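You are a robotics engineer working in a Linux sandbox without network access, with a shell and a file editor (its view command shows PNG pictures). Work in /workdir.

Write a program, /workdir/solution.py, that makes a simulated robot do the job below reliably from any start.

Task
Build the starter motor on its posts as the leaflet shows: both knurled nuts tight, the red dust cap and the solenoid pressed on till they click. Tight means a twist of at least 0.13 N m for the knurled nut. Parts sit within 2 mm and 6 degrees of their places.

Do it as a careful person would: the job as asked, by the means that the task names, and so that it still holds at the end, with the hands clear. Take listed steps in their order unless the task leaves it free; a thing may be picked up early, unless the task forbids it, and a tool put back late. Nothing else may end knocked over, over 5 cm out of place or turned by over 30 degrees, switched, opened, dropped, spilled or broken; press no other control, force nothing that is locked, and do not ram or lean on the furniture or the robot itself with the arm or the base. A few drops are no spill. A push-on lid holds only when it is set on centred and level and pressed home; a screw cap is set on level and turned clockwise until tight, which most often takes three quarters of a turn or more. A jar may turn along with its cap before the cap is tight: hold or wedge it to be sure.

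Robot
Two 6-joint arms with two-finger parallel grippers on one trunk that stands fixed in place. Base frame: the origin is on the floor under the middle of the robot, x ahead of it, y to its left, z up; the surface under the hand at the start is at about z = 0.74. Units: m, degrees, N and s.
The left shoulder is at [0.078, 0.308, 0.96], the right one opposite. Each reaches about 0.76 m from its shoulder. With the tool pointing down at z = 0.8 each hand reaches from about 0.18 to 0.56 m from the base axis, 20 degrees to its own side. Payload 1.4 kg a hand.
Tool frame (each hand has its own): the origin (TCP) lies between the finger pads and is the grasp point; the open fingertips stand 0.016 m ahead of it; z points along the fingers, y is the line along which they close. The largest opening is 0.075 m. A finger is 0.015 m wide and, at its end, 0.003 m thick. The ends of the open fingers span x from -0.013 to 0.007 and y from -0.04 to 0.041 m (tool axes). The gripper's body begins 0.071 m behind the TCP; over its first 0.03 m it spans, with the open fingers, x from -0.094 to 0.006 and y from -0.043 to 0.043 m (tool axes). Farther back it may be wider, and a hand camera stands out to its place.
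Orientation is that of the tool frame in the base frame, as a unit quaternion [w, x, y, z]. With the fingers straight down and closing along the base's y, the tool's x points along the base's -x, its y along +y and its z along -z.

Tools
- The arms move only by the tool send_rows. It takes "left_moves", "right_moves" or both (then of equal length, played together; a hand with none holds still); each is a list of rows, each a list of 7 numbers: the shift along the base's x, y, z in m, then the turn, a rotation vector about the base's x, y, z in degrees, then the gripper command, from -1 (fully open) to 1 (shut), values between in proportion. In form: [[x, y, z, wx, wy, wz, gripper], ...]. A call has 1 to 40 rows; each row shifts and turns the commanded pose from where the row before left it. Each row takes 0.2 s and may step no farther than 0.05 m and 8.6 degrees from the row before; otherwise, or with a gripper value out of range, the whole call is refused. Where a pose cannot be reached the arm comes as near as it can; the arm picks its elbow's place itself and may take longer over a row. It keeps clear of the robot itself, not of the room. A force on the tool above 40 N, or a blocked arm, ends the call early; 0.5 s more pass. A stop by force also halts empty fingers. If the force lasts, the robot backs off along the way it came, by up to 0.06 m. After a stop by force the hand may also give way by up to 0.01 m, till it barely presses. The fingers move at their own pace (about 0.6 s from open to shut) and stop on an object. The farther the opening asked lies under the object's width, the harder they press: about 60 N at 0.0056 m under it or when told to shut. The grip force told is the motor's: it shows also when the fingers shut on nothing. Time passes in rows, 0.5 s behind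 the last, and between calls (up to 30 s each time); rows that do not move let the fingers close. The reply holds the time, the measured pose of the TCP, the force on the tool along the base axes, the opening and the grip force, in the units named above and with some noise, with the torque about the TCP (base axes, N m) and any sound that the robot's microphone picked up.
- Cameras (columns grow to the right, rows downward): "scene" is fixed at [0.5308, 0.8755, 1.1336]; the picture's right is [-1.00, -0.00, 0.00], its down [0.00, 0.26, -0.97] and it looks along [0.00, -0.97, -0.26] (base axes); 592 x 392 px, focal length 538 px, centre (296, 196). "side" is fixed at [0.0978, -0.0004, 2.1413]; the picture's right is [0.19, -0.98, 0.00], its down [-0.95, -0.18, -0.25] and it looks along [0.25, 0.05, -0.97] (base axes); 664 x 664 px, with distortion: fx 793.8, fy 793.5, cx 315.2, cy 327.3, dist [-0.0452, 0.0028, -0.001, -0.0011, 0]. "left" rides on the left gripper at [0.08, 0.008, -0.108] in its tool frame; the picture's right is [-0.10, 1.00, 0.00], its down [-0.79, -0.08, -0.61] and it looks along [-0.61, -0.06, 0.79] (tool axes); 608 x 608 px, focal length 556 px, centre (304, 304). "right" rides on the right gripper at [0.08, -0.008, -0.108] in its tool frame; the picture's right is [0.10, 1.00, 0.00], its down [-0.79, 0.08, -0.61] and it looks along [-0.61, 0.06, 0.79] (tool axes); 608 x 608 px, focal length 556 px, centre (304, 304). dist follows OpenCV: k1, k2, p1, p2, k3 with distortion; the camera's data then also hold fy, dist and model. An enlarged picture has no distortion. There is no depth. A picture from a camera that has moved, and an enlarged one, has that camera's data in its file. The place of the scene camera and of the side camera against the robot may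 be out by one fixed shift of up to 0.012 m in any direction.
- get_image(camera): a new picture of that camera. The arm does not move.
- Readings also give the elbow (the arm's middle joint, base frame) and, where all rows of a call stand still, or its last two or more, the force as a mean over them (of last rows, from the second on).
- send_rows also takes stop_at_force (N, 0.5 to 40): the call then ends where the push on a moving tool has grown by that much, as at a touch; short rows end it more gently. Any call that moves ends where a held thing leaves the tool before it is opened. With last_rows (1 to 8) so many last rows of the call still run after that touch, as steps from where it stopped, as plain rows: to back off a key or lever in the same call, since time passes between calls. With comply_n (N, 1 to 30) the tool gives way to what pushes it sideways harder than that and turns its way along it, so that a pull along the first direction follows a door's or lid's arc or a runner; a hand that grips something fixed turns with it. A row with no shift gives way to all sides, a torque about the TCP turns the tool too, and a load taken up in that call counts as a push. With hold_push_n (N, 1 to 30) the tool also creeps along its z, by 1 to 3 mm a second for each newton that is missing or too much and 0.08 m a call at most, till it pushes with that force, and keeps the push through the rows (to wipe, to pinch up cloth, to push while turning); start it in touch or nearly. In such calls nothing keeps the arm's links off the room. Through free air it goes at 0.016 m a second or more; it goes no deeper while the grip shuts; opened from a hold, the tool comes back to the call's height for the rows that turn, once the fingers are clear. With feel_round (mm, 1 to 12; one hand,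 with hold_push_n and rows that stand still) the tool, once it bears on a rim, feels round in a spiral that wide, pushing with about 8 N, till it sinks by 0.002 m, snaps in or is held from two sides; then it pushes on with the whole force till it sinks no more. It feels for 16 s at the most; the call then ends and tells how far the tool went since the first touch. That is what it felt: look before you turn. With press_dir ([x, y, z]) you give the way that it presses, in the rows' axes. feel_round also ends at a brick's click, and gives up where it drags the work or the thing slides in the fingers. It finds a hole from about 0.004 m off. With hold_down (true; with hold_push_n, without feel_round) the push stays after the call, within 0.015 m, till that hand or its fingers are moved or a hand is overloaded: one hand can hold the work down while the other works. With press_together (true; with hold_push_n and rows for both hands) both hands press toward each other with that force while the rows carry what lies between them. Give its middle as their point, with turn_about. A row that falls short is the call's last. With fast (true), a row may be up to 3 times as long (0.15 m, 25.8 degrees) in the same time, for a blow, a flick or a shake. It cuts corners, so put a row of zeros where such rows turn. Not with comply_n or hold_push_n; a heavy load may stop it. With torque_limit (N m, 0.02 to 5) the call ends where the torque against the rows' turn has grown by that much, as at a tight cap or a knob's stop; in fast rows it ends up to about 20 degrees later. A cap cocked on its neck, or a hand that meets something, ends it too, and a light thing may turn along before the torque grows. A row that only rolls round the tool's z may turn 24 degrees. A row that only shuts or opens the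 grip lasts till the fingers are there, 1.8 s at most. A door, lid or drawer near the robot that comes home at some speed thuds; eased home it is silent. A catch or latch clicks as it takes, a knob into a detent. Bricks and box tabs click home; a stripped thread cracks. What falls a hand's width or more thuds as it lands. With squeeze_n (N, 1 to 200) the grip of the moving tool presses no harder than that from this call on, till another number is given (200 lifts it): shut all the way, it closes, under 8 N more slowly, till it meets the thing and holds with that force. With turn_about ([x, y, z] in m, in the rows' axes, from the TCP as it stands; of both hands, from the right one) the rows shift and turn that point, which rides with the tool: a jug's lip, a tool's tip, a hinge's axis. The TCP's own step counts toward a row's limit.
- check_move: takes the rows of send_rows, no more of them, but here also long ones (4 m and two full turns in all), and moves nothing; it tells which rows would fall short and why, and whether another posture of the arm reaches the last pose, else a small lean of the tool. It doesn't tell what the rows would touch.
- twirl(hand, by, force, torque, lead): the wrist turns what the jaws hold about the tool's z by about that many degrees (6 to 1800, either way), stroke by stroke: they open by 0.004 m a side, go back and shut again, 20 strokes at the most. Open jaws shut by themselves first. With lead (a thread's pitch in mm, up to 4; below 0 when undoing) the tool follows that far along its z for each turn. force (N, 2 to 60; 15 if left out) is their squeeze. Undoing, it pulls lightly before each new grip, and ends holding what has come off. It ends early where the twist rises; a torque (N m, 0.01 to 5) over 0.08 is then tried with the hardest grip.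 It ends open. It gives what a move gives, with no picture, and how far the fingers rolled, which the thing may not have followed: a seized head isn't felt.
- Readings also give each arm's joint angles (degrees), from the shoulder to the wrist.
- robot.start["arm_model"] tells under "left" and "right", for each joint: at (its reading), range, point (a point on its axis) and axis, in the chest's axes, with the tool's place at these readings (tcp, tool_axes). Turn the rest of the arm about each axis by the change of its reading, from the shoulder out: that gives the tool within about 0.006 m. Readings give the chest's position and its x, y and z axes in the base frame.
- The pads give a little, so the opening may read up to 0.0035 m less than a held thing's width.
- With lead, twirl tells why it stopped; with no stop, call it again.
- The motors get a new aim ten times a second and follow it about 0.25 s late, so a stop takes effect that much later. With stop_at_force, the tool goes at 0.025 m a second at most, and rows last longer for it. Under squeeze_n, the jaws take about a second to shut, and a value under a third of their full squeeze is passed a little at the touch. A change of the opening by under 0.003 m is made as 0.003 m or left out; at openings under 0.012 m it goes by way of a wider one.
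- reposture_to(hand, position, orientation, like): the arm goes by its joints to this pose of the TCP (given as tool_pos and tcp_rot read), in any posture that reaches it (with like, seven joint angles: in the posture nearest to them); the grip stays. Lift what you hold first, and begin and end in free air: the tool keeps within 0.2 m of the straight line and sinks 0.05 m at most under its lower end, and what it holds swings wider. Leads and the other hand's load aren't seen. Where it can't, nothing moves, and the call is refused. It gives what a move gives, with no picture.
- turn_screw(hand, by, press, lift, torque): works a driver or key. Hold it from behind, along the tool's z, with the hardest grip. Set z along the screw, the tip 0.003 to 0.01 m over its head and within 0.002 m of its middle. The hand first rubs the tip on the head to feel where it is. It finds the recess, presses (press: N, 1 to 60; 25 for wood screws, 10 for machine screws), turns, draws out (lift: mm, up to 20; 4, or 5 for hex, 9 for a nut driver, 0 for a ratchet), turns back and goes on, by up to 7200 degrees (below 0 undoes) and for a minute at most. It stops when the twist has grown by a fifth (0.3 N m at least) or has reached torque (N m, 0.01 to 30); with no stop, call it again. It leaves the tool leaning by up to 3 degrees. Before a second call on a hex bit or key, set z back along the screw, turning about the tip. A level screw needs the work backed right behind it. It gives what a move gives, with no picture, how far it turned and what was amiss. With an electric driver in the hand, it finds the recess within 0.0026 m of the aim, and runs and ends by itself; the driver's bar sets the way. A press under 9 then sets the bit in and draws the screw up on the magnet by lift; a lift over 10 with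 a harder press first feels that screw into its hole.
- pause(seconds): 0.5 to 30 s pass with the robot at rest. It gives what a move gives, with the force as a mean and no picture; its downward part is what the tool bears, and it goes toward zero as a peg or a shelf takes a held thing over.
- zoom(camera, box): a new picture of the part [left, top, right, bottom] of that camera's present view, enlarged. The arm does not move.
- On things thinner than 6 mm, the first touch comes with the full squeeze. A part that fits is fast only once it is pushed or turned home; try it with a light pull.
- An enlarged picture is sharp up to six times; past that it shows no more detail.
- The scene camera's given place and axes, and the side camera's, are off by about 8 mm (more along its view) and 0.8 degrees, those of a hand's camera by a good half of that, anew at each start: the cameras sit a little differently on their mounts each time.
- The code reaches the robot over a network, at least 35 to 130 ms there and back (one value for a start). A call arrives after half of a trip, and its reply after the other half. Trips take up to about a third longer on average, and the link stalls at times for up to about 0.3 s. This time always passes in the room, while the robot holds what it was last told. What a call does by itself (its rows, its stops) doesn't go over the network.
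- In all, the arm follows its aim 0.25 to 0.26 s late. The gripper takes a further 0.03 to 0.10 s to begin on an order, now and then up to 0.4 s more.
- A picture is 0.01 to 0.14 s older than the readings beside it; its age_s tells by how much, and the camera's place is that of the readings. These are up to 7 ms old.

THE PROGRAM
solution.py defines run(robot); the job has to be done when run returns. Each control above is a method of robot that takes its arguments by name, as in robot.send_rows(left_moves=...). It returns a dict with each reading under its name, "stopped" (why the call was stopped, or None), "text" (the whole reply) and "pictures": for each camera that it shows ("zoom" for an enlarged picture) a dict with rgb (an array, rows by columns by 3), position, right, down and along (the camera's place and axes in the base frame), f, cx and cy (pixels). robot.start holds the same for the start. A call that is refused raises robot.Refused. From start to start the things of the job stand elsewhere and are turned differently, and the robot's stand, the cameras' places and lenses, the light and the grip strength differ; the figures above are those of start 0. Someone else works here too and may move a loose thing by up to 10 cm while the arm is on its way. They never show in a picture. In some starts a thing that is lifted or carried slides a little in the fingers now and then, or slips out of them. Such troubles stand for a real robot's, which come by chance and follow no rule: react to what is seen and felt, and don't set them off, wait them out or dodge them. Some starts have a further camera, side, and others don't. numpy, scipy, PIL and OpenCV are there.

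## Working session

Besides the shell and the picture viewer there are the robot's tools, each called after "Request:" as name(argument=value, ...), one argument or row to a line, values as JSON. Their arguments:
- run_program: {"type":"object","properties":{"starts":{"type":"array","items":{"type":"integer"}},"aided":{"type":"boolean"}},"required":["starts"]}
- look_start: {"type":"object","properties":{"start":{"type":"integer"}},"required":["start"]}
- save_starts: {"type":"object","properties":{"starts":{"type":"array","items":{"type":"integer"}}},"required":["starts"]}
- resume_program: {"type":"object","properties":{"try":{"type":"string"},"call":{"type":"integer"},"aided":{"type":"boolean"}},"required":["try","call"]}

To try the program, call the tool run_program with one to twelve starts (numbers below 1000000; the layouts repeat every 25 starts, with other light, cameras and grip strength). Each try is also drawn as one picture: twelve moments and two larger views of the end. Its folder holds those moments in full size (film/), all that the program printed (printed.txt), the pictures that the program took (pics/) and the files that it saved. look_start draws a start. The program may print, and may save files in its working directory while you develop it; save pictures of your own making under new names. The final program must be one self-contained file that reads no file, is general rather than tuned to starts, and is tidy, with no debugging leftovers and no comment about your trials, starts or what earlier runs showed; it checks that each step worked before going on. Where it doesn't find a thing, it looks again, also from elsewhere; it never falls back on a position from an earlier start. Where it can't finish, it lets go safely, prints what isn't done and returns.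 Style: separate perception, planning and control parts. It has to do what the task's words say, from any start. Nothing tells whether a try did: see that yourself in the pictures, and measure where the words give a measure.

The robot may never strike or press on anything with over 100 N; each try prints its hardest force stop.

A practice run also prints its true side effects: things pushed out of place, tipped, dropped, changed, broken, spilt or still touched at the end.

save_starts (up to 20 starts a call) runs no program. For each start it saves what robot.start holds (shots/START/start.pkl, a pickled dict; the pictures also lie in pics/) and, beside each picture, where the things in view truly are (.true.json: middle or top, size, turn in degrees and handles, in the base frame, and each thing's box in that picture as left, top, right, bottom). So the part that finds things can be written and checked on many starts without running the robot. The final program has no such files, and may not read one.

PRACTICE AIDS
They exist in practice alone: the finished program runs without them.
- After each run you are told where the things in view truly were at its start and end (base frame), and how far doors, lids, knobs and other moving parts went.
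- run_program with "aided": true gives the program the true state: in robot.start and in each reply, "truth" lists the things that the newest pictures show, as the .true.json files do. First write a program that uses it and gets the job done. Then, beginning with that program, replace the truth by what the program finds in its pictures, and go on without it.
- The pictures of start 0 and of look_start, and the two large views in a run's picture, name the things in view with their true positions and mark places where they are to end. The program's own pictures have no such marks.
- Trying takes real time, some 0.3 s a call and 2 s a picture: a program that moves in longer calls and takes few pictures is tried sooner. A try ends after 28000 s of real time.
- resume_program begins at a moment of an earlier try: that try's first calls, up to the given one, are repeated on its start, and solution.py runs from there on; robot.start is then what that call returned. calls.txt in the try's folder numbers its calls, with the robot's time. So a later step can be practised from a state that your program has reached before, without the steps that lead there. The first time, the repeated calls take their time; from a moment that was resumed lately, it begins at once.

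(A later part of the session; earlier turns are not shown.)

```bash
cd /workdir; cat src/e_fitting.py src/g_world.py
```

```text
from d_parts import *

EDGE_BIAS = 0.08 * MM


class View:
    """A picture with its camera's pose (x right, y down, z ahead)."""

    def __init__(self, rgb, f, centre, camera):
        self.rgb, self.f, self.centre, self.camera = rgb, f, np.array(centre, float), camera
        self.size = np.array(rgb.shape[1::-1])
        self.doubt, self.doubt_point, self.hands = np.zeros((6, 6)), np.zeros(3), []
        self._levels = {}

    @property
    def eye(self):
        return self.camera[:3, 3]

    def project(self, points):
        local = (np.asarray(points) - self.eye) @ self.camera[:3, :3]
        return local[..., :2] / np.maximum(local[..., 2:], 1e-3) * self.f + self.centre

    def rays(self, pixels):
        flat = (np.asarray(pixels, float) - self.centre) / self.f
        return np.concatenate([flat, np.ones_like(flat[..., :1])], -1) @ self.camera[:3, :3].T

    def on_level(self, pixels, z):
        rays = self.rays(pixels)
        return self.eye + rays * ((z - self.eye[2]) / np.minimum(rays[..., 2:], -1e-3))

    def pixel_size(self, point):
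        return max((point - self.eye) @ self.camera[:3, 2], 0.02) / self.f

    def shows(self, pixels, border=3):
        return ((pixels > border) & (pixels < self.size - border)).all(-1)

    def gradients(self, level):
        """Colour gradients of the picture shrunk by 2**level, in units of its noise floor."""
        if level not in self._levels:
            image = np.log(self.rgb.astype(np.float32) + 30)
            if level:
                image = cv2.resize(image, None, fx=0.5 ** level, fy=0.5 ** level, interpolation=cv2.INTER_AREA)
            image = cv2.GaussianBlur(image, (0, 0), 0.7 if level else 0.9)
            gx, gy = cv2.Scharr(image, -1, 1, 0) / 32, cv2.Scharr(image, -1, 0, 1) / 32
            floor = max(3.0 * np.median(np.sqrt((gx[::3, ::3] ** 2 + gy[::3, ::3] ** 2).sum(2))), 0.016)
            self._levels[level] = np.dstack([gx, gy]) / min(floor, 0.04)
        return self._levels[level]

    def find_edges(self, pixels, normals, spread):
        """Offsets (pixels) along the normals to the likeliest edges near by, and how distinct those are (0 to 1)."""
        level = int(np.clip(math.log2(max(np.median(spread), 1) / 1.6), 0, 3))
        scale = 2 ** level
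        reach = int(min(3 * np.max(spread) / scale + 2, 24))
        steps = np.arange(-reach, reach + 1, dtype=np.float32)
        spots = ((pixels / scale - 0.5)[:, None] + normals[:, None] * steps[:, None]).astype(np.float32)
        g = cv2.remap(self.gradients(level), spots[..., 0], spots[..., 1], cv2.INTER_LINEAR)
        nx, ny = (normals[:, None, k:k + 1].astype(np.float32) for k in (0, 1))
        across = ((g[..., :3] * nx + g[..., 3:] * ny) ** 2).sum(2)
        aligned = across / ((g ** 2).sum(2) + 1e-6)
        g = np.sqrt(across)
        before, here, after = g[:, :-2], g[:, 1:-1], g[:, 2:]
        offsets = (steps[1:-1] + 0.5 * (after - before) / np.maximum(2 * here - before - after, 1e-6)) * scale
        distinct = (across / (across + 1) * aligned ** 3)[:, 1:-1] * ((here >= before) & (here > after))
        merit = distinct * np.sqrt(here) / (1 + (offsets / spread[:, None]) ** 2 / 2) ** 2
        rows, best = np.arange(len(pixels)), merit.argmax(1)
        found = distinct[rows, best]
        return np.where(found > 0, offsets[rows, best], 0.0), found


def seen_edges(shape, T, view, occluders=(), most=600):
    """The edge points of a shape at pose T that a view shows, in the shape's frame."""
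    edges = shape.outline(apply(inv(T), view.eye), most)
    points = apply(T, edges[0])
    keep = view.shows(view.project(points)) & ((points - view.eye) @ view.camera[:3, 2] > 0.03)
    keep[keep] = ~hidden(view.eye, points[keep], [*occluders, *view.hands])
    return [e[keep] for e in edges]


def project_edges(view, T, points, tangents):
    """World points, their pixels, the edges' normals in the picture, and pixels moved along those per metre."""
    world = apply(T, points)
    R = view.camera[:3, :3]
    local, along = (world - view.eye) @ R, tangents @ T[:3, :3].T @ R
    flat = local[:, :2] / local[:, 2:]
    direction = along[:, :2] - flat * along[:, 2:]
    normals = direction[:, ::-1] * [1, -1] / (np.linalg.norm(direction, axis=1, keepdims=True) + 1e-9)
    rates = np.c_[normals, -(normals * flat).sum(1)] * (view.f / local[:, 2:]) @ R.T
    return world, flat * view.f + view.centre, normals, rates


def stiffness(shift, tilt, R=None):
    """Information matrix of a pose from its spreads (mm, degrees; one or three values) along the axes R."""
    spreads = np.r_[np.broadcast_to(shift, 3) * MM, np.radians(np.broadcast_to(tilt, 3))]
    axes = np.kron(np.eye(2), np.eye(3) if R is None else R)
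    return axes @ np.diag(spreads ** -2.0) @ axes.T


def carried(offset):
    """Turns a small motion (shift, turn) about one point into the same motion about the point offset from it."""
    M = np.eye(6)
    M[:3, 3:] = np.cross(offset, np.eye(3))
    return M


def nudged(T, motion, point):
    return shifted(turned_about(T, rot(motion[3:]), point), motion[:3])


def motion_between(A, B, point):
    """The small motion about a point that takes pose A to pose B."""
    M = B @ inv(A)
    return np.r_[apply(M, point) - point, rotvec(M[:3, :3])]


class Fit:
    """A fitted pose, the share of its edges that each view bears out, and its information about a point."""

    def __init__(self, T, scores, counts, information, point, seen_at):
        self.T, self.scores, self.counts = T, np.array(scores), np.array(counts)
        self.information, self.point, self.seen_at = information, point, seen_at
        self.count = self.counts.sum()
        self.score = self.scores @ self.counts / max(self.count, 1)

    def covariance(self, point):
        M = carried(point - self.point)
        return M @ np.linalg.inv(self.information) @ M.T


def view_doubt(view, shape, point):
    """Covariance of where a view puts a shape that no number of edges makes smaller."""
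    ray = point - view.eye
    M = carried(point - view.doubt_point)
    doubt = M @ view.doubt @ M.T + np.diag([EDGE_BIAS ** 2] * 3 + [(EDGE_BIAS / shape.radius) ** 2] * 3)
    doubt[:3, :3] += np.outer(ray, ray) * (1.5 * EDGE_BIAS / shape.radius) ** 2
    return doubt


def match_edges(view, T, edges, spread):
    """For each edge point: the picture's nearest edge, how distinct that is, the search width and a weight."""
    points, tangents, rough, contour = edges
    world, pixels, normals, _ = project_edges(view, T, points, tangents)
    size = view.pixel_size(world.mean(0))
    width = np.hypot(max(spread / size, 1.0), rough / size)
    offsets, distinct = view.find_edges(pixels, normals, width)
    return pixels + normals * offsets[:, None], distinct, width, np.where(contour, 1.0, 0.6)


def fit_pose(shape, start, views, prior, occluders=(), slack=2.0, pivot=None, expected=None, most=600, finest=0.12,
             edges=None):
    """Pulls a shape's edges onto the edges of the views. slack (mm) is how far off the start may be.

    prior is the information matrix about the pose expected (the start if left out), for shifts of the pivot
    (in the shape's frame) and turns about it. Each view may see the shape a little off, as its doubt allows."""
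    pivot = shape.middle if pivot is None else pivot
    expected = start if expected is None else expected
    T, information, offsets = start, prior, np.zeros((len(views), 6))
    scores, counts = np.zeros(len(views)), np.zeros(len(views))
    finest = max(finest * MM, min(view.pixel_size(apply(T, shape.middle)) for view in views))
    stages = max(int(math.log(finest / (slack * MM)) / math.log(0.62) + 0.6), 0)
    spreads = [slack * MM * 0.62 ** k for k in range(stages)] + [finest] * 2
    M = carried(T[:3, :3] @ (pivot - shape.middle))
    doubts = [M @ view_doubt(view, shape, apply(T, shape.middle)) @ M.T for view in views]
    given, edges = edges, [edges] * len(views)
    for stage, spread in enumerate(spreads):
        seen_at = [nudged(T, offset, apply(T, pivot)) for offset in offsets]
        if given is None and (stage % 3 == 0 or stage == len(spreads) - 1):
            edges = [seen_edges(shape, at, view, occluders, most) for view, at in zip(views, seen_at)]
        matches = {k: match_edges(view, seen_at[k], edges[k], spread)
                   for k, view in enumerate(views) if len(edges[k][0]) > 3}
        for _ in range(2):
            centre = apply(T, pivot)
            information, pull = prior.copy(), -prior @ motion_between(expected, T, apply(expected, pivot))
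            terms, scores[:], counts[:] = {}, 0, 0
            for k, (targets, distinct, width, weight) in matches.items():
                world, pixels, normals, rates = project_edges(views[k], nudged(T, offsets[k], centre), *edges[k][:2])
                residual = ((targets - pixels) * normals).sum(1)
                J = np.c_[rates, np.cross(world - centre, rates)]
                w = distinct * weight / (1 + (residual / width) ** 2) ** 1.5 / (2 * width) ** 2
                H = (J.T * w) @ J
                K = np.linalg.inv(np.eye(6) + H @ doubts[k])
                terms[k] = K @ H, K @ (J.T @ (w * residual) + H @ offsets[k])
                information, pull = information + terms[k][0], pull + terms[k][1]
                borne = np.minimum(distinct * 1.5, 1) / (1 + (residual / width / 1.5) ** 4)
                scores[k], counts[k] = borne @ weight / weight.sum(), len(weight)
            step = np.linalg.solve(information, pull)
            T = nudged(T, step, centre)
            for k, (H, b) in terms.items():
                offsets[k] = doubts[k] @ (b - H @ step)
    centre = apply(T, pivot)
    return Fit(T, scores, counts, information, centre, [nudged(T, offset, centre) for offset in offsets])


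def orientation_maps(view, level):
    """For each of eight edge directions, how well each pixel of the shrunk picture shows an edge that way."""
    key = ("orientation", level)
    if key not in view._levels:
        g = view.gradients(level)
        total = (g ** 2).sum(2)
        maps = []
        for a in np.arange(8) * np.pi / 8:
            across = ((g[..., :3] * math.cos(a) + g[..., 3:] * math.sin(a)) ** 2).sum(2)
            maps.append(across / (across + 3) * (across / (total + 1e-6)) ** 4)
        maps = np.array(maps, np.float32)
        clutter = cv2.blur(maps.mean(0), (9, 9))
        view._levels[key] = np.pad(maps - clutter, ((0, 0), (128, 128), (128, 128)))
    return view._levels[key]


def slide_search(shape, T, view, reach, occluders=(), grain=0.7, most=150, edges=None):
    """Slides a shape across the picture by up to reach (mm); gives the best match's merit and shift in pixels."""
    size = view.pixel_size(apply(T, shape.middle))
    level = int(np.clip(round(math.log2(grain * MM / size)), 0, 3))
    scale = 2 ** level
    points, tangents, _, contour = edges or seen_edges(shape, T, view, occluders, most)
    if len(points) < 8:
        return 0.0, np.zeros(2)
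    _, pixels, normals, _ = project_edges(view, T, points, tangents)
    maps = orientation_maps(view, level)
    w = int(np.clip(reach * MM / size / scale, 1, 120))
    bins = np.round(np.arctan2(normals[:, 1], normals[:, 0]) * 8 / np.pi).astype(int) % 8
    spots = np.clip(pixels / scale, 0, view.size / scale - 1).astype(int) + 128
    total = np.zeros((2 * w + 1, 2 * w + 1), np.float32)
    for k, (u, v), outer in zip(bins.tolist(), spots.tolist(), contour.tolist()):
        patch = maps[k, v - w:v + w + 1, u - w:u + w + 1]
        total += patch if outer else 0.6 * patch
    v, u = np.unravel_index(total.argmax(), total.shape)
    return total[v, u] / np.where(contour, 1.0, 0.6).sum(), np.array([u - w, v - w], float) * scale


def pose_merits(shape, poses, view, edges, grain):
    """How well a view's edges bear out each of many poses near the one that the edge points were taken for."""
    points, tangents, _, contour = edges
    level = int(np.clip(round(math.log2(grain * MM / view.pixel_size(apply(poses[0], shape.middle)))), 0, 3))
    local = inv(view.camera) @ poses
    turned = local[:, :3, :3].transpose(0, 2, 1)
    points, tangents = points @ turned + local[:, None, :3, 3], tangents @ turned
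    flat = points[..., :2] / np.maximum(points[..., 2:], 0.01)
    along = tangents[..., :2] - flat * tangents[..., 2:]
    bins = np.round(np.arctan2(-along[..., 0], along[..., 1]) * 8 / np.pi).astype(int) % 8
    spots = np.clip((flat * view.f + view.centre) / 2 ** level, -9, view.size / 2 ** level + 9).astype(int) + 128
    return orientation_maps(view, level)[bins, spots[..., 1], spots[..., 0]] @ np.where(contour, 1.0, 0.6)


def likeliest_poses(shape, poses, views, occluders, grain, count=3):
    """Those of many poses that some views bear out best, no two of them alike. The first pose is the expected one."""
    merits = np.zeros(len(poses))
    for view in views:
        edges = seen_edges(shape, poses[0], view, occluders, 120)
        if len(edges[0]):
            merits += pose_merits(shape, poses, view, edges, grain)
    marks = poses[:, :3, :3] @ (shape.middle[:, None] + np.eye(3) * shape.radius / 2) + poses[:, :3, 3:]
    chosen = []
    for _ in range(count):
        chosen.append(merits.argmax())
        merits[np.linalg.norm(marks - marks[chosen[-1]], axis=1).max(1) < 3 * grain * MM] = -np.inf
    return poses[chosen]


def poses_near(T, point, shifts, turns):
    """A pose itself, and then that pose turned about a point and shifted in all the ways given."""
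    turned = np.array([turned_about(T, R, point) for R in turns])
    poses = np.tile(turned, (len(shifts), 1, 1))
    poses[:, :3, 3] += np.repeat(shifts, len(turned), 0)
    return np.concatenate([T[None], poses])


def slid(T, view, shift, point, level=False):
    """The pose moved so that point goes by shift pixels: at the same depth, or with level at the same height."""
    pixel = view.project(point) + shift
    if level:
        return shifted(T, view.on_level(pixel, point[2]) - point)
    return shifted(T, view.eye + view.rays(pixel) * ((point - view.eye) @ view.camera[:3, 2]) - point)


def swung(T, view, shift, point):
    """The pose turned about the camera so that point goes by shift pixels."""
    return turned_about(T, aligning(point - view.eye, view.rays(view.project(point) + shift)), view.eye)
from b_kinematics import *
from d_parts import *

ROOMY = 14 * MM
LOOSELY_SEATED = (PINION, FORK, CARRIER, PLANET, ARMATURE, PLUNGER, SPRING)
MOUNT = Shape([box(20, 130, -420, 420, 780, 838, "black")]
              + [Tube(65, 838, 1010, "black", at=(60, k * 300)) for k in (-1, 1)])


class Thing:
    """A part, where it was last seen."""

    def __init__(self, kind, T, score=1.0):
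        self.kind, self.T, self.score = kind, T, score

    @property
    def body(self):
        return self.kind.shape, self.T

    @property
    def middle(self):
        return apply(self.T, self.kind.shape.middle)


class World:
    """What is known of the work place, in the base frame."""

    def __init__(self, bench):
        self.bench, self.board = bench, bench[:2, 3].copy()
        self.loose, self.built, self.fixtures = [], [], []
        self._shape = [], HOUSING

    @property
    def board_top(self):
        return self.bench[2, 3]

    def on_board(self, points, beyond=0.0):
        return (np.abs((points[..., :2] - self.board) @ self.bench[:2, :2]) < BOARD_HALF + beyond).all(-1)

    def ground(self, points, beyond=0.0):
        return self.board_top - BOARD_THICKNESS * ~self.on_board(points, beyond)

    def slide_board(self, bench):
        """Moves the board, with all that stands on it, so that the bench comes to a new pose."""
        change = bench @ inv(self.bench)
        for thing in self.loose:
            if self.on_board(thing.middle):
                thing.T = change @ thing.T
        self.fixtures = [(shape, change @ T if self.on_board(T[:3, 3]) else T) for shape, T in self.fixtures]
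        self.bench, self.board = bench, apply(change, [*self.board, self.board_top])[:2]

    def motor(self, without=None):
        return [(HOUSING, self.bench)] + [(thing.kind.shape, self.bench @ thing.T) for thing in self.built if thing is not without]

    def built_part(self, kind):
        return next(thing for thing in self.built if thing.kind is kind)

    def drift(self, step, height):
        """How far the base of a step has taken the step's axis sideways, at a height (mm)."""
        if step.base is None:
            return np.zeros(3)
        ideal = seat_pose(next(s for s in STEPS if s.kind is step.base))
        point = np.r_[step.seat[:2], height] * MM
        return self.bench[:3, :3] @ (apply(self.built_part(step.base).T @ inv(ideal), point) - point) * [1, 1, 0]

    def seat(self, step):
        return shifted(self.bench @ seat_pose(step), self.drift(step, step.seat[2]) * step.gates[-1].on_base)

    def motor_shape(self):
        """The housing and what is built on it, less the parts that sit loosely, as one shape in the bench frame."""
        firm = [thing for thing in self.built if thing.kind not in LOOSELY_SEATED]
        key = [thing.T.tobytes() for thing in firm]
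        if self._shape[0] != key:
            solids = [solid.placed(upright(thing.T, thing.kind.shape.middle)) for thing in firm for solid in thing.kind.shape.solids]
            self._shape = key, Shape(HOUSING.solids + solids, slot=SLOT)
        return self._shape[1]

    def bodies(self, without=None):
        return self.motor() + [thing.body for thing in self.loose if thing is not without] + self.fixtures


def box_distance(*sides):
    outside = np.sqrt(sum(np.maximum(side, 0) ** 2 for side in sides))
    return outside + np.minimum(functools.reduce(np.maximum, sides), 0)


def gripper_distance(points, shut, opened):
    """Distance of points (tool frame) from the gripper, with all that its fingers sweep between two openings."""
    x, y, z = points[..., 0] / MM, np.abs(points[..., 1]) / MM, points[..., 2] / MM
    front, back, thick = (np.interp(z, FINGER_SECTIONS[::-1, 0], FINGER_SECTIONS[::-1, k]) for k in (1, 2, 3))
    finger = box_distance(np.maximum(x - front, 0.75 * (back - x)),
                          np.maximum(shut / MM / 2 - y, y - opened / MM / 2 - thick), np.abs(z + 27.5) - 43.5)
    body = box_distance(np.abs(x + 44) - 51, y - 46, np.abs(z + 82.5) - 17.5)
    motor = box_distance(np.hypot(x + 44, y) - 31, np.abs(z + 150) - 55)
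    camera = np.minimum(box_distance(np.hypot(x - 87, z + 122) - 17, y - 22),
                        box_distance(np.abs(x - 30) - 50, y - 12, np.abs(z + 125) - 7))
    sway = 0.028 * np.clip(5 - z, 0, 150)
    return (np.minimum(np.minimum(finger, body), np.minimum(motor, camera)) - sway) * MM


def finger_rims():
    """Points along the edges of the end of a finger, its pad at y = 0."""
    z = np.array([16, 13.5, 11, 8, 5.5, 1, -4, -9, -14.5, -25, -36, -51.5, -71])
    front, back, thick = (np.interp(z, FINGER_SECTIONS[::-1, 0], FINGER_SECTIONS[::-1, k]) for k in (1, 2, 3))
    return np.vstack([np.c_[x, y, z] for x in (front, back) for y in (0 * z, thick)] + [[0, 0, 16], [0, 2.7, 16]]) * MM


FINGER_RIMS = finger_rims()
BODY_CORNERS = np.array([(x, k * y, z) for k in (-1, 0, 1) for x, y, z in (
    (7, 46, -65), (-95, 46, -65), (-95, 46, -100), (89, 22, -105), (104, 22, -120), (85, 22, -139), (-44, 31, -200),
    (-75, 0, -200), (-13, 0, -200))]) * MM


def gripper_points(widths):
    """Corners and edges of the gripper at several openings, (n, m, 3)."""
    finger = FINGER_RIMS + np.multiply.outer(widths / 2, EY)[:, None]
    return np.concatenate([finger, finger * [1, -1, 1], np.broadcast_to(BODY_CORNERS, (len(widths), *BODY_CORNERS.shape))], 1)


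def transformed(poses, points):
    return points @ poses[:, :3, :3].transpose(0, 2, 1) + poses[:, None, :3, 3]


def localized(poses, points):
    return (points - poses[:, None, :3, 3]) @ poses[:, :3, :3]


def ground_clearance(world, tools, opened):
    points = transformed(tools, gripper_points(np.broadcast_to(opened, len(tools))))
    return (points[..., 2] - world.ground(points, 4 * MM)).min(1)


class Obstacles:
    """Bodies, each a (shape, pose), that a hand has to keep clear of."""

    def __init__(self, bodies):
        self.bodies = bodies
        self.middles = np.array([apply(T, shape.middle) for shape, T in bodies])
        self.sizes = np.array([shape.radius for shape, _ in bodies])
        self.points = np.vstack([apply(T, shape.patches()[0]) for shape, T in bodies])
        self.radii = np.concatenate([shape.patches()[1] for shape, _ in bodies])
        self.owners = np.repeat(np.arange(len(bodies)), [len(shape.patches()[1]) for shape, _ in bodies])

    def clearance(self, tools, shut, opened, load=None, enough=ROOMY):
        """For each tool pose the least distance from the bodies, up to enough. load: shape and pose of what is held."""
        shut, opened = (np.broadcast_to(w, len(tools)) for w in (shut, opened))

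        def distance(points, rows=slice(None)):
            local = localized(tools[rows], points)
            d = gripper_distance(local, shut[rows, None], opened[rows, None])
            return d if load is None else np.minimum(d, load[0].hull_distance(apply(inv(load[1]), local)))

        near = np.flatnonzero((distance(self.middles) < self.sizes + enough).any(0)[self.owners])
        rough = distance(self.points[near, 0])
        least = rough.min(1, initial=enough)
        rows, columns = np.nonzero((rough - self.radii[near] < least[:, None]) & (least[:, None] > -MM))
        fine = distance(self.points[near[columns]], rows).min(1)
        np.minimum.at(least, rows, fine)
        close = (fine < 4 * MM) & (least[rows] > -MM)
        rows, owners = rows[close], self.owners[near[columns[close]]]
        for owner in set(owners.tolist()):
            (shape, T), some = self.bodies[owner], np.unique(rows[owners == owner])
            rims = transformed(inv(T) @ tools[some], gripper_points(opened[some]))
            least[some] = np.minimum(least[some], shape.distance(rims.reshape(-1, 3)).reshape(len(some), -1).min(1))
        return least


# The robot keeps these balls (x, y, z, radius in the tool frame) away from its trunk and its other arm.
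HAND_BALLS = np.array([(x, k * y, z, r) for k in (-1, 1) for x, y, z, r in (
    (-62, 43, -73, 55), (-7, 37, -62, 51), (3, 27, 16, 36), (95, 10, -130, 27), (-45, 0, -150, 48))]) * MM


def trunk_gap(tools):
    x, y, z = transformed(tools, HAND_BALLS[:, :3]).T
    return (box_distance(x - 0.139, np.abs(y) - 0.42, z - 0.87).T - HAND_BALLS[:, 3]).min(1)


def arm_balls(hand, q):
    """Centres and radii of balls that cover an arm."""
    tool, joints, _ = arm_chain(hand, q)
    links = np.vstack([np.linspace(joints[1], joints[2], 4), np.linspace(joints[2], joints[3], 5)[1:], joints[4]])
    return np.vstack([links, apply(tool, HAND_BALLS[:, :3])]), np.r_[np.full(len(links), 0.062), HAND_BALLS[:, 3]]


def ball_gap(a, b):
    return (np.linalg.norm(a[0][:, None] - b[0], axis=2) - a[1][:, None] - b[1]).min()
```

```bash
cd /workdir; cat src/k_sight.py src/m_mover.py src/n_handling.py
```

```text
from j_arms import *


def other(hand):
    return HANDS[1 - HANDS.index(hand)]


class Sight:
    """Takes pictures with the hands' cameras and measures in them."""

    def __init__(self, robot, rig, calibration, world):
        self.robot, self.rig, self.calibration, self.world = robot, rig, calibration, world
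        self.lenses = {hand: view_of(robot.start["pictures"][hand]) for hand in HANDS}

    def would_show(self, hand, tool, width, thing):
        """The share of a loose part that a hand's camera would see from a pose."""
        lens = self.lenses[hand]
        view = View(lens.rgb, lens.f, lens.centre, tool @ self.calibration.mount(hand))
        points = apply(thing.T, thing.kind.shape.skin[::len(thing.kind.shape.skin) // 60 + 1])
        occluders = self.world.bodies(without=thing) + gripper_bodies(tool, width)
        return (view.shows(view.project(points), 25) & ~hidden(view.eye, points, occluders)).mean()

    def picture(self, hand, around=None, radius=0.0):
        """A view from a hand's camera, enlarged to a radius round a point where that gains much."""
        camera = self.calibration.camera(self.rig.arms[hand].posture)
        lens, picture = self.lenses[hand], None
        if around is not None:
            whole = View(lens.rgb, lens.f, lens.centre, camera)
            half = max(radius / whole.pixel_size(around), lens.size.min() / 8)
            if half < 0.36 * lens.size.min():
                middle = np.clip(whole.project(around), half, lens.size - half)
                picture = self.robot.zoom(camera=hand, box=np.r_[middle - half, middle + half].tolist())["pictures"]["zoom"]
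        if picture is None:
            picture = self.robot.get_image(camera=hand)["pictures"][hand]
        view = view_of(picture, self.calibration.camera(self.rig.arms[hand].posture))
        view.posture = self.rig.arms[hand].posture
        view.doubt_point = view.eye + view.camera[:3, 2] * 0.15 if around is None else around
        view.doubt = self.calibration.doubt(view.posture, view.doubt_point)
        view.hands = self.hands(hand)
        return view

    def hands(self, hand):
        """The hands as far as they can hide things from the camera of one of them."""
        return [body for side in HANDS for body in self.rig.bodies(side)[:3]] + [(CAMERA_BODY, self.rig.tool(other(hand)))]

    def loads(self):
        return [body for hand in HANDS for body in self.rig.bodies(hand)[3:]]

    def learn_fingers(self, hand, picture):
        camera = self.calibration.mount(hand)
        spread = math.sqrt(self.calibration.covariance.diagonal()[13 * HANDS.index(hand) + 7:][:3].max())
        fit = fit_fingers(view_of(picture, camera), self.rig.arms[hand].width, 1 + 2.5 * spread)
        return fit.score > 0.7 and self.calibration.learn_mount(hand, camera, fit)

    def search_housing(self, view, reach):
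        """Finds the housing in a view though it may be far from where it is expected."""
        bench, occluders, starts = self.calibration.bench(), [], []
        middle = apply(bench, HOUSING.middle)
        for roll, scale in itertools.product((-5, -2.5, 0, 2.5, 5), (0.9, 0.95, 1, 1.05, 1.1)):
            T = shifted(turned_about(bench, turn(middle - view.eye, roll), middle), (middle - view.eye) * (scale - 1))
            merit, shift = slide_search(HOUSING, T, view, reach, occluders, grain=1.5, most=200)
            starts.append((merit, swung(T, view, shift, apply(T, HOUSING.middle))))
        starts.sort(key=lambda start: -start[0])
        fit = max((fit_pose(HOUSING, T, [view], stiffness(30, 6), occluders, slack=5) for _, T in starts[:3]),
                  key=lambda fit: fit.score)
        return fit_pose(HOUSING, fit.T, [view], stiffness(30, 6), occluders, slack=1, most=1200)

    def learn_housing(self, view, reach):
        """Calibrates with a view of the bare housing. Tells whether it showed the housing well."""
        doubt, view.doubt = view.doubt, np.zeros((6, 6))
        fit = self.search_housing(view, reach)
        view.doubt = doubt
        note("housing", hand=view.posture.hand, fit=fit)
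        return fit.score > 0.55 and fit.count > 250 and self.calibration.learn_bench(view.posture, view, fit)

    def anchor(self, view):
        """Corrects a view's pose, and with it its hand's, by where it shows the motor. Tells whether it could."""
        world, shape, arm = self.world, self.world.motor_shape(), self.rig.arms[view.posture.hand]
        doubt, view.doubt = view.doubt, np.zeros((6, 6))
        pivot = apply(inv(world.bench), view.doubt_point)
        occluders = self.loads() + [thing.body for thing in world.loose] + world.fixtures
        occluders += [(thing.kind.shape, world.bench @ thing.T) for thing in world.built if thing.kind in LOOSELY_SEATED]
        expected = inv(arm.fix) @ world.bench
        _, shift = slide_search(shape, expected, view, 5, occluders, grain=0.5, most=400)
        start = swung(expected, view, shift, view.doubt_point)
        fit = fit_pose(shape, start, [view], np.linalg.inv(4 * doubt), occluders, 1.5, pivot, world.bench, most=1200)
        view.anchored = fit.score > 0.45 and fit.count > 80
        view.doubt = fit.covariance(view.doubt_point) if view.anchored else doubt
        if view.anchored:
            arm.fix = world.bench @ inv(fit.T)
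        view.camera, view.hands = arm.fix @ view.camera, self.hands(view.posture.hand)
        view.anchor_score = fit.score
        return view.anchored

    def follow_motor(self, view):
        """Looks for the motor farther afield, in case the board has slid. Tells whether it was found."""
        world, shape, starts = self.world, self.world.motor_shape(), []
        for yaw in range(-12, 13, 3):
            T = world.bench @ pose(turn(EZ, yaw))
            merit, shift = slide_search(shape, T, view, 45, self.loads(), grain=1.0, most=300)
            starts.append((merit, slid(T, view, shift, view.doubt_point, level=True)))
        starts.sort(key=lambda start: -start[0])
        fit = max((fit_pose(shape, T, [view], stiffness((10, 10, 0.1), (0.05, 0.05, 4)), self.loads(), 4) for _, T in starts[:3]),
                  key=lambda fit: fit.score)
        note("motor", [view], [(shape, fit.seen_at)], fit=fit, moved=motion_between(world.bench, fit.T, world.bench[:3, 3]))
        found = fit.score > max(0.5, view.anchor_score + 0.15) and fit.count > 150
        if found:
            world.slide_board(pose(turn(EZ, yaw_of(fit.T[:3, 0])), [*fit.T[:2, 3], world.board_top]))
        return found

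    def motor_views(self, hands, point):
        """Views of a point of the motor, placed by the motor itself."""
        views = [self.picture(hand, point, 0.07) for hand in hands]
        if not any([self.anchor(view) for view in views]) and any(self.follow_motor(view) for view in views[::-1]):
            for view in views:
                self.anchor(view)
        return views

    def measure_load(self, hand, views, steady):
        """Measures how a part lies in the hand. Unless it has been steady since the last look, it may have slid far."""
        load, tool = self.rig.arms[hand].load, self.rig.tool(hand)
        shape, expected, pads = load.kind.shape, tool @ load.T, apply(tool, EZ * 10 * MM)
        occluders = self.world.motor()
        prior = stiffness((2, 0.7, 2), (1.5, 4, 2.5), tool[:3, :3])

        def fit(start):
            return fit_pose(shape, start, views, prior, occluders, 2.0, apply(inv(start), pads), most=900)

        def merit(found):
            distance, angle = gap(found.T, expected)
            return found.score - 0.004 * angle - 4 * distance

        best = fit(expected)
        if not steady or best.score < load.score - 0.1:
            shifts = np.array([(x, 0, z) for x in range(-12, 13, 2) for z in range(-10, 19, 2)]) @ tool[:3, :3].T * MM
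            poses = poses_near(expected, pads, shifts, [turn(tool[:3, 1], a) for a in range(-24, 25, 4)])
            for start in likeliest_poses(shape, poses, views, occluders, 1.2):
                if gap(start, best.T)[0] > 2 * MM or gap(start, best.T)[1] > 3:
                    best = max(best, fit(start), key=lambda found: merit(found) + 0.03 * (found is best))
        return best

    def measure_seated(self, kind, seat, views):
        """Measures a part that should be on its seat but may have stuck above it, have tipped or have turned."""
        occluders = self.loads() + self.world.motor()
        middle = apply(seat, kind.shape.middle)

        def fit(start):
            return fit_pose(kind.shape, start, views, stiffness((1, 1, 2), (2.5, 2.5, 8)), occluders, 1.5)

        def merit(found):
            return found.score * min(found.count / 60, 1) - 8 * gap(found.T, seat)[0] - 0.003 * angle_between(found.T[:3, 2], EZ)

        starts = [shifted(seat, EZ * up * MM) for up in (0, 3, 6, 10)]
        starts += [seat @ pose(turn(EZ, a)) for a in range(-45, 61, 15) if a and kind in (CARRIER, BRUSH_PLATE)]
        best = max(map(fit, starts), key=merit)
        if best.score < 0.62 or gap(best.T, seat)[0] > 1.5 * MM:
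            shifts = np.array(list(itertools.product(range(-6, 7, 2), range(-6, 7, 2), range(0, 15, 2)))) * MM
            turns = [np.eye(3)] + [turn(heading(a), tilt) for tilt in (7, 14) for a in range(0, 360, 45)]
            poses = poses_near(shifted(seat, EZ * 4 * MM), middle + EZ * 4 * MM, shifts - EZ * 4 * MM, turns)
            best = max(best, *map(fit, likeliest_poses(kind.shape, poses, views, occluders, 1.2)), key=merit)
        return best

    def measure_nut(self, nut, views):
        """Measures how high a nut is on its stud. It may have gone down since it was last seen."""
        T, occluders = self.world.bench @ nut.T, self.world.motor()
        return max((fit_pose(NUT.shape, shifted(T, -EZ * down * MM), views, stiffness((0.3, 0.3, 2), 1), occluders, 1.0)
                    for down in (0, 1.5, 3, 4.5, 6)), key=lambda fit: fit.score)

    def measure_built(self, thing, views):
        """Measures anew a part of the motor that has play, where the views show it."""
        occluders = self.loads() + self.world.motor(without=thing)
        prior = stiffness(0.3, (0.3, 0.3, 4) if thing.kind is CARRIER else (1.5, 1.5, 4))
        fit = fit_pose(thing.kind.shape, self.world.bench @ thing.T, views, prior, occluders, 1.2, EZ * 10 * MM, most=900)
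        if fit.score > 0.45 and fit.count > 40:
            thing.T = inv(self.world.bench) @ fit.T
        return fit

    def measure_thing(self, thing, view, reach):
        """Measures a loose part that may be off by reach (mm), as it lies on the ground."""
        shape = thing.kind.shape
        occluders = self.loads() + self.world.bodies(without=thing)
        _, shift = slide_search(shape, thing.T, view, reach, occluders, grain=0.5, most=300)
        start = swung(thing.T, view, shift, thing.middle)
        prior = stiffness((4, 4, 0.7), (3, 3, 6))
        return fit_pose(shape, start, [view], prior, occluders, 2.5, expected=thing.T, most=900)
from k_sight import *

PARKED = {hand: pose(leaning_tool(10 * SIDE[hand], 10), (0.3, 0.42 * SIDE[hand], 1.04)) for hand in HANDS}


class Mover:
    """Takes the arms through free air."""

    def __init__(self, rig, calibration, world):
        self.rig, self.calibration, self.world = rig, calibration, world

    def traveller(self, hand, opening=None, sweep=()):
        """sweep lists poses that the other hand is going to take."""
        arm, rival = self.rig.arms[hand], other(hand)
        balls = [arm_balls(rival, q) for q in [self.rig.joints(rival), *(solve_joints(rival, sweep)[0] if len(sweep) else ())]]
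        return Traveller(self.world, hand, arm.width if opening is None else opening, arm.load and arm.load.body,
                         tuple(map(np.concatenate, zip(*balls))))

    def set_opening(self, hand, opening):
        """Opens or shuts an empty hand, after lifting it to where there is room for that."""
        rig = self.rig
        if abs(rig.arms[hand].width - opening) > 2 * MM:
            traveller, here = self.traveller(hand), rig.joints(hand)
            widths = sorted((rig.arms[hand].width, opening))
            for joints in [here] + [traveller.lifted(here, up) for up in (0.03, 0.06, 0.1, 0.15)]:
                if traveller.obstacles.clearance(arm_chain(hand, joints)[0][None], *widths)[0] > 7 * MM:
                    break
            if joints is not here:
                self.go(hand, joints)
            rig.set_opening(hand, opening)

    def park(self, hand):
        if gap(self.rig.tool(hand), PARKED[hand])[0] > 0.03:
            self.go(hand, solve_joints(hand, PARKED[hand])[0][0], make_room=False)

    def go(self, hand, joints, opening=None, make_room=True):
        """Takes an arm to some joint angles, parking the other if that is in the way."""
        if opening is not None:
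            self.set_opening(hand, opening)
        traveller = self.traveller(hand)
        crowded = make_room and traveller.arm_gap(joints) < ARM_MARGIN + 30 * MM
        path = None if crowded else traveller.path(self.rig.joints(hand), joints)
        if path is None and make_room:
            self.park(other(hand))
            path = self.traveller(hand).path(self.rig.joints(hand), joints)
        if path is None:
            raise Stuck("there is no clear way")
        self.rig.travel({hand: path[0]}, path[1] * (0.6 if self.rig.arms[hand].load else 1))

    def go_to(self, hand, tool, opening=None):
        joints, margin = solve_joints(hand, tool)
        if margin[0] < -3:
            raise Stuck("a pose is out of reach")
        self.go(hand, np.clip(joints[0], JOINT_LOW + 3, JOINT_HIGH - 3), opening)

    def make_room(self, hand, sweep):
        """Parks the other arm if it is near any of some poses that a hand is going to take."""
        traveller = self.traveller(hand)
        if min(map(traveller.arm_gap, solve_joints(hand, sweep)[0])) < ARM_MARGIN + 10 * MM:
            self.park(other(hand))

    def look_from(self, hand, points, distances, preference, occluders=(), sweep=()):
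        """Takes a hand's camera to where it sees some points. Tells whether there is such a place."""
        choices = looking_tools(self.calibration.mount(hand), distances)
        joints = best_viewpoint(self.traveller(hand, FULL_OPENING, sweep), choices, points, occluders, preference,
                                self.rig.joints(hand))
        if joints is None:
            return False
        self.go(hand, joints, FULL_OPENING, make_room=False)
        return True

    def watch(self, hand, points, tool, sweep):
        """Brings the other hand's camera to where it sees some points from the side while a hand works at them."""
        own = unit(points.mean(0) - apply(tool, self.calibration.mount(hand)[:3, 3]))

        def preference(lines):
            length = np.linalg.norm(lines, axis=1)
            return 1.5 * (lines @ own / length) ** 2 + 1.5 * np.abs(lines[:, 2] / length + 0.55) + 4 * length

        occluders = gripper_bodies(tool, self.rig.arms[hand].width) + [(CAMERA_BODY, tool)] + self.world.motor()
        try:
            if self.look_from(other(hand), points, (0.22, 0.26, 0.31, 0.37), preference, occluders, sweep):
                return [hand, other(hand)]
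        except Stuck:
            self.back_out(other(hand))
        self.make_room(hand, sweep)
        return [hand]

    def back_out(self, hand):
        """Takes a hand back into free air after something has gone wrong."""
        rig, arm = self.rig, self.rig.arms[hand]
        arm.push, points, arm.exit = 0.0, arm.exit, []
        if not points and self.traveller(hand).room(rig.tool(hand)[None])[0] < 6 * MM:
            points = [rig.tool(hand)[:3, 3] + EZ * 0.04]
        for point in points:
            try:
                rig.go_straight(hand, pose(rig.tool(hand)[:3, :3], point), 0.008, rest=1)
            except Dropped:
                raise
            except Stuck:
                continue
from m_mover import *


class Missing(Stuck):
    """A part is not where it was last seen."""

    def __init__(self, thing):
        super().__init__(f"the {thing.kind.name} is not where it was")
        self.thing = thing


class Skill:
    """Something that one hand does in the course of a transfer."""

    def __init__(self, job, hand):
        self.rig, self.sight, self.mover, self.world = job.rig, job.sight, job.mover, job.world
        self.hand, self.arm = hand, job.rig.arms[hand]

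    @property
    def tool(self):
        return self.rig.tool(self.hand)

    def release(self, opening, way):
        self.arm.exit = [self.tool[:3, 3] + way]
        self.rig.let_go(self.hand, opening)
        self.rig.go_straight(self.hand, raised(self.tool, way), 0.012)
        self.arm.exit = []


class Picking(Skill):
    """Takes up a loose part."""

    def __init__(self, job, transfer):
        super().__init__(job, transfer.hand)
        self.site, self.take, self.thing = transfer.source, transfer.take, transfer.source.thing
        self.grip = self.site.grips.tools[self.take.index]

    @property
    def goal(self):
        return self.thing.T @ self.grip

    def locate(self):
        """Measures the part from where the hand's camera is."""
        thing = self.thing
        view = self.sight.picture(self.hand, thing.middle, thing.kind.shape.radius + 15 * MM)
        fit = self.sight.measure_thing(thing, view, 10)
        note("locate", [view], [(thing.kind.shape, fit.seen_at)], fit=fit, moved=motion_between(thing.T, fit.T, thing.middle))
        if fit.score < 0.4:
            raise Missing(thing)
        thing.T, self.arm.fix = fit.T, fit.T @ inv(fit.seen_at[0])

    def inspect(self):
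        thing, skin = self.thing, self.thing.kind.shape.skin

        def preference(lines):
            length = np.linalg.norm(lines, axis=1)
            return 4 * length + np.abs(lines[:, 2] / length + 0.75)

        if not self.mover.look_from(self.hand, apply(thing.T, skin[::len(skin) // 20 + 1]), (0.18, 0.23, 0.3), preference,
                                    self.world.bodies(without=thing)):
            raise Stuck(f"the {thing.kind.name} can't be seen")
        self.locate()

    def approach(self):
        """Brings the open hand to the start of its way in, measuring the part from as near as it can."""
        hand, take = self.hand, self.take
        nearer = [raised(self.goal, unit(take.way) * d) for d in np.arange(min(np.linalg.norm(take.way), 0.05), 0.012, -0.005)]
        shares = [self.sight.would_show(hand, tool, take.opening, self.thing) for tool in nearer]
        self.mover.make_room(hand, [self.goal, raised(self.goal, take.way)])
        if max(shares) < 0.5:
            self.inspect()
        self.mover.go_to(hand, raised(self.goal, take.way), take.opening)
        self.arm.exit = [self.tool[:3, 3]]
        if max(shares) >= 0.5:
            lookout = next(tool for tool, share in zip(nearer, shares) if share > max(shares) - 0.1)
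            if gap(lookout, self.tool)[0] > 8 * MM:
                self.rig.go_straight(hand, lookout, 0.02, rest=1, free=True)
            self.locate()
        distance, angle = gap(self.goal, self.site.tools[take.index])
        if distance > 9 * MM or angle > 12:
            raise Stuck(f"the {self.thing.kind.name} lies otherwise than was planned for")

    def feel_ground(self):
        """Sets the open fingertips lightly on the ground round the part, to learn how high the hand truly is."""
        rig, hand, arm = self.rig, self.hand, self.arm
        spot = self.thing.middle - EZ * self.thing.kind.height / 2

        def over_ground(tool):
            return apply(tool, gripper_points(np.array([arm.width]))[0])[:, 2].min() - spot[2]

        sink = jacobian(hand, rig.joints(hand), spot)[2, 1]
        rig.go_straight(hand, raised(self.goal, -EZ * (over_ground(self.goal) + 3 * MM)), 0.006, rest=1)
        for _ in range(4):
            before = over_ground(self.tool)
            rig.step_joints(hand, SHOULDER_JOINT * 3 * MM / -sink, rest=1)
            error = over_ground(self.tool)
            note("touch", before=before / MM, error=error / MM, strain=arm.strain)
            if before - error < 0.7 * MM and arm.strain[1] > 0.25:
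                break
        line = spot - apply(self.tool, self.rig.calibration.mount(hand)[:3, 3])
        arm.fix = shifted(arm.fix, line / -line[2] * np.clip(error + 0.2 * MM, -3.5 * MM, 3.5 * MM))
        rig.go_straight(hand, self.goal, 0.006, rest=2, free=True)

    def run(self):
        rig, hand, arm, thing, take, grips = self.rig, self.hand, self.arm, self.thing, self.take, self.site.grips
        self.approach()
        rig.go_straight(hand, raised(self.goal, unit(take.way) * 4 * MM), 0.015, rest=2, free=True)
        if grips.shallow[take.index]:
            self.feel_ground()
        tolerances = (1.0, 1.0, 0.4, 3, 3, 4) if grips.shallow[take.index] else (1.3, 1.3, 1.0, 2, 2, 3)
        rig.settle(hand, self.goal, EZ * 13 * MM, tolerances, 7)
        note("at grip", miss=motion_between(self.tool, self.goal, self.goal[:3, 3]))
        rig.shut(hand, thing.kind.squeeze)
        note("shut", width=arm.width, miss=motion_between(self.tool, self.goal, self.goal[:3, 3]))
        width = grips.width[take.index]
        if abs(arm.width - width + 1.2 * MM) > 3.5 * MM or arm.width < 0.4 * width:
            self.release(take.opening, take.way)
            raise Stuck(f"the grip has missed the {thing.kind.name}")
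        held = inv(self.tool) @ thing.T
        arm.hold(Load(thing.kind, shifted(held, EY * (inv(self.grip) - held)[1, 3]), grips, take.index))
        self.world.loose.remove(thing)
        lifted = raised(self.tool, EZ * self.site.headroom())
        arm.exit = [lifted[:3, 3], lifted[:3, 3] + take.carry]
        rig.go_straight(hand, lifted, 0.008)
        rig.go_straight(hand, raised(lifted, take.carry), 0.015)
        arm.exit = []


class Placing(Skill):
    """Puts down what a hand holds."""

    def __init__(self, job, transfer):
        super().__init__(job, transfer.hand)
        self.site, self.give, self.load = transfer.target, transfer.give, self.arm.load
        self.planned = self.site.tools[self.give.index]
        if self.load.kind.flips and (self.planned @ self.load.T)[:3, 2] @ self.site.T[:3, 2] < 0:
            self.load.T = self.load.T @ pose(turn(EX, 180), EZ * self.load.kind.height)

    def tool_for(self, T):
        """The tool pose that has the part at a pose, turned about its axis as near as it can be to the plan."""
        tools = T @ spins(np.arange(0, 360, self.load.kind.period or 2)) @ inv(self.load.T)
        return tools[np.einsum("nij,ij->n", tools[:, :3, :3], self.planned[:3, :3]).argmax()]


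class SettingDown(Placing):
    """Sets a part down on the board, to be gripped anew."""

    def run(self):
        rig, hand, arm, give = self.rig, self.hand, self.arm, self.give
        goal = self.tool_for(self.site.T)
        above = raised(goal, EZ * self.site.headroom())
        self.mover.make_room(hand, [goal, raised(above, give.carry)])
        self.mover.go_to(hand, raised(above, give.carry))
        arm.exit = [above[:3, 3], self.tool[:3, 3]]
        rig.go_straight(hand, above, 0.012, rest=2, free=True)
        rig.settle(hand, above, self.load.middle, (4, 4, 3, 1.5, 1.5, 5), 2)
        rig.go_straight(hand, raised(goal, -EZ * 2 * MM), 0.004, rest=1)
        sink = jacobian(hand, rig.joints(hand), apply(goal, self.load.middle))[2, 1]
        for _ in range(5):
            before = self.tool[2, 3]
            rig.step_joints(hand, SHOULDER_JOINT * 3 * MM / -sink, rest=1)
            note("set", over=(self.tool[2, 3] - goal[2, 3]) / MM, strain=arm.strain)
            if before - self.tool[2, 3] < MM and arm.strain[1] > 0.25:
                break
        T = self.tool @ self.load.T
        self.world.loose.append(Thing(self.load.kind, shifted(T, EZ * (self.site.T[2, 3] - T[2, 3]))))
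        self.release(give.opening, give.way)
```

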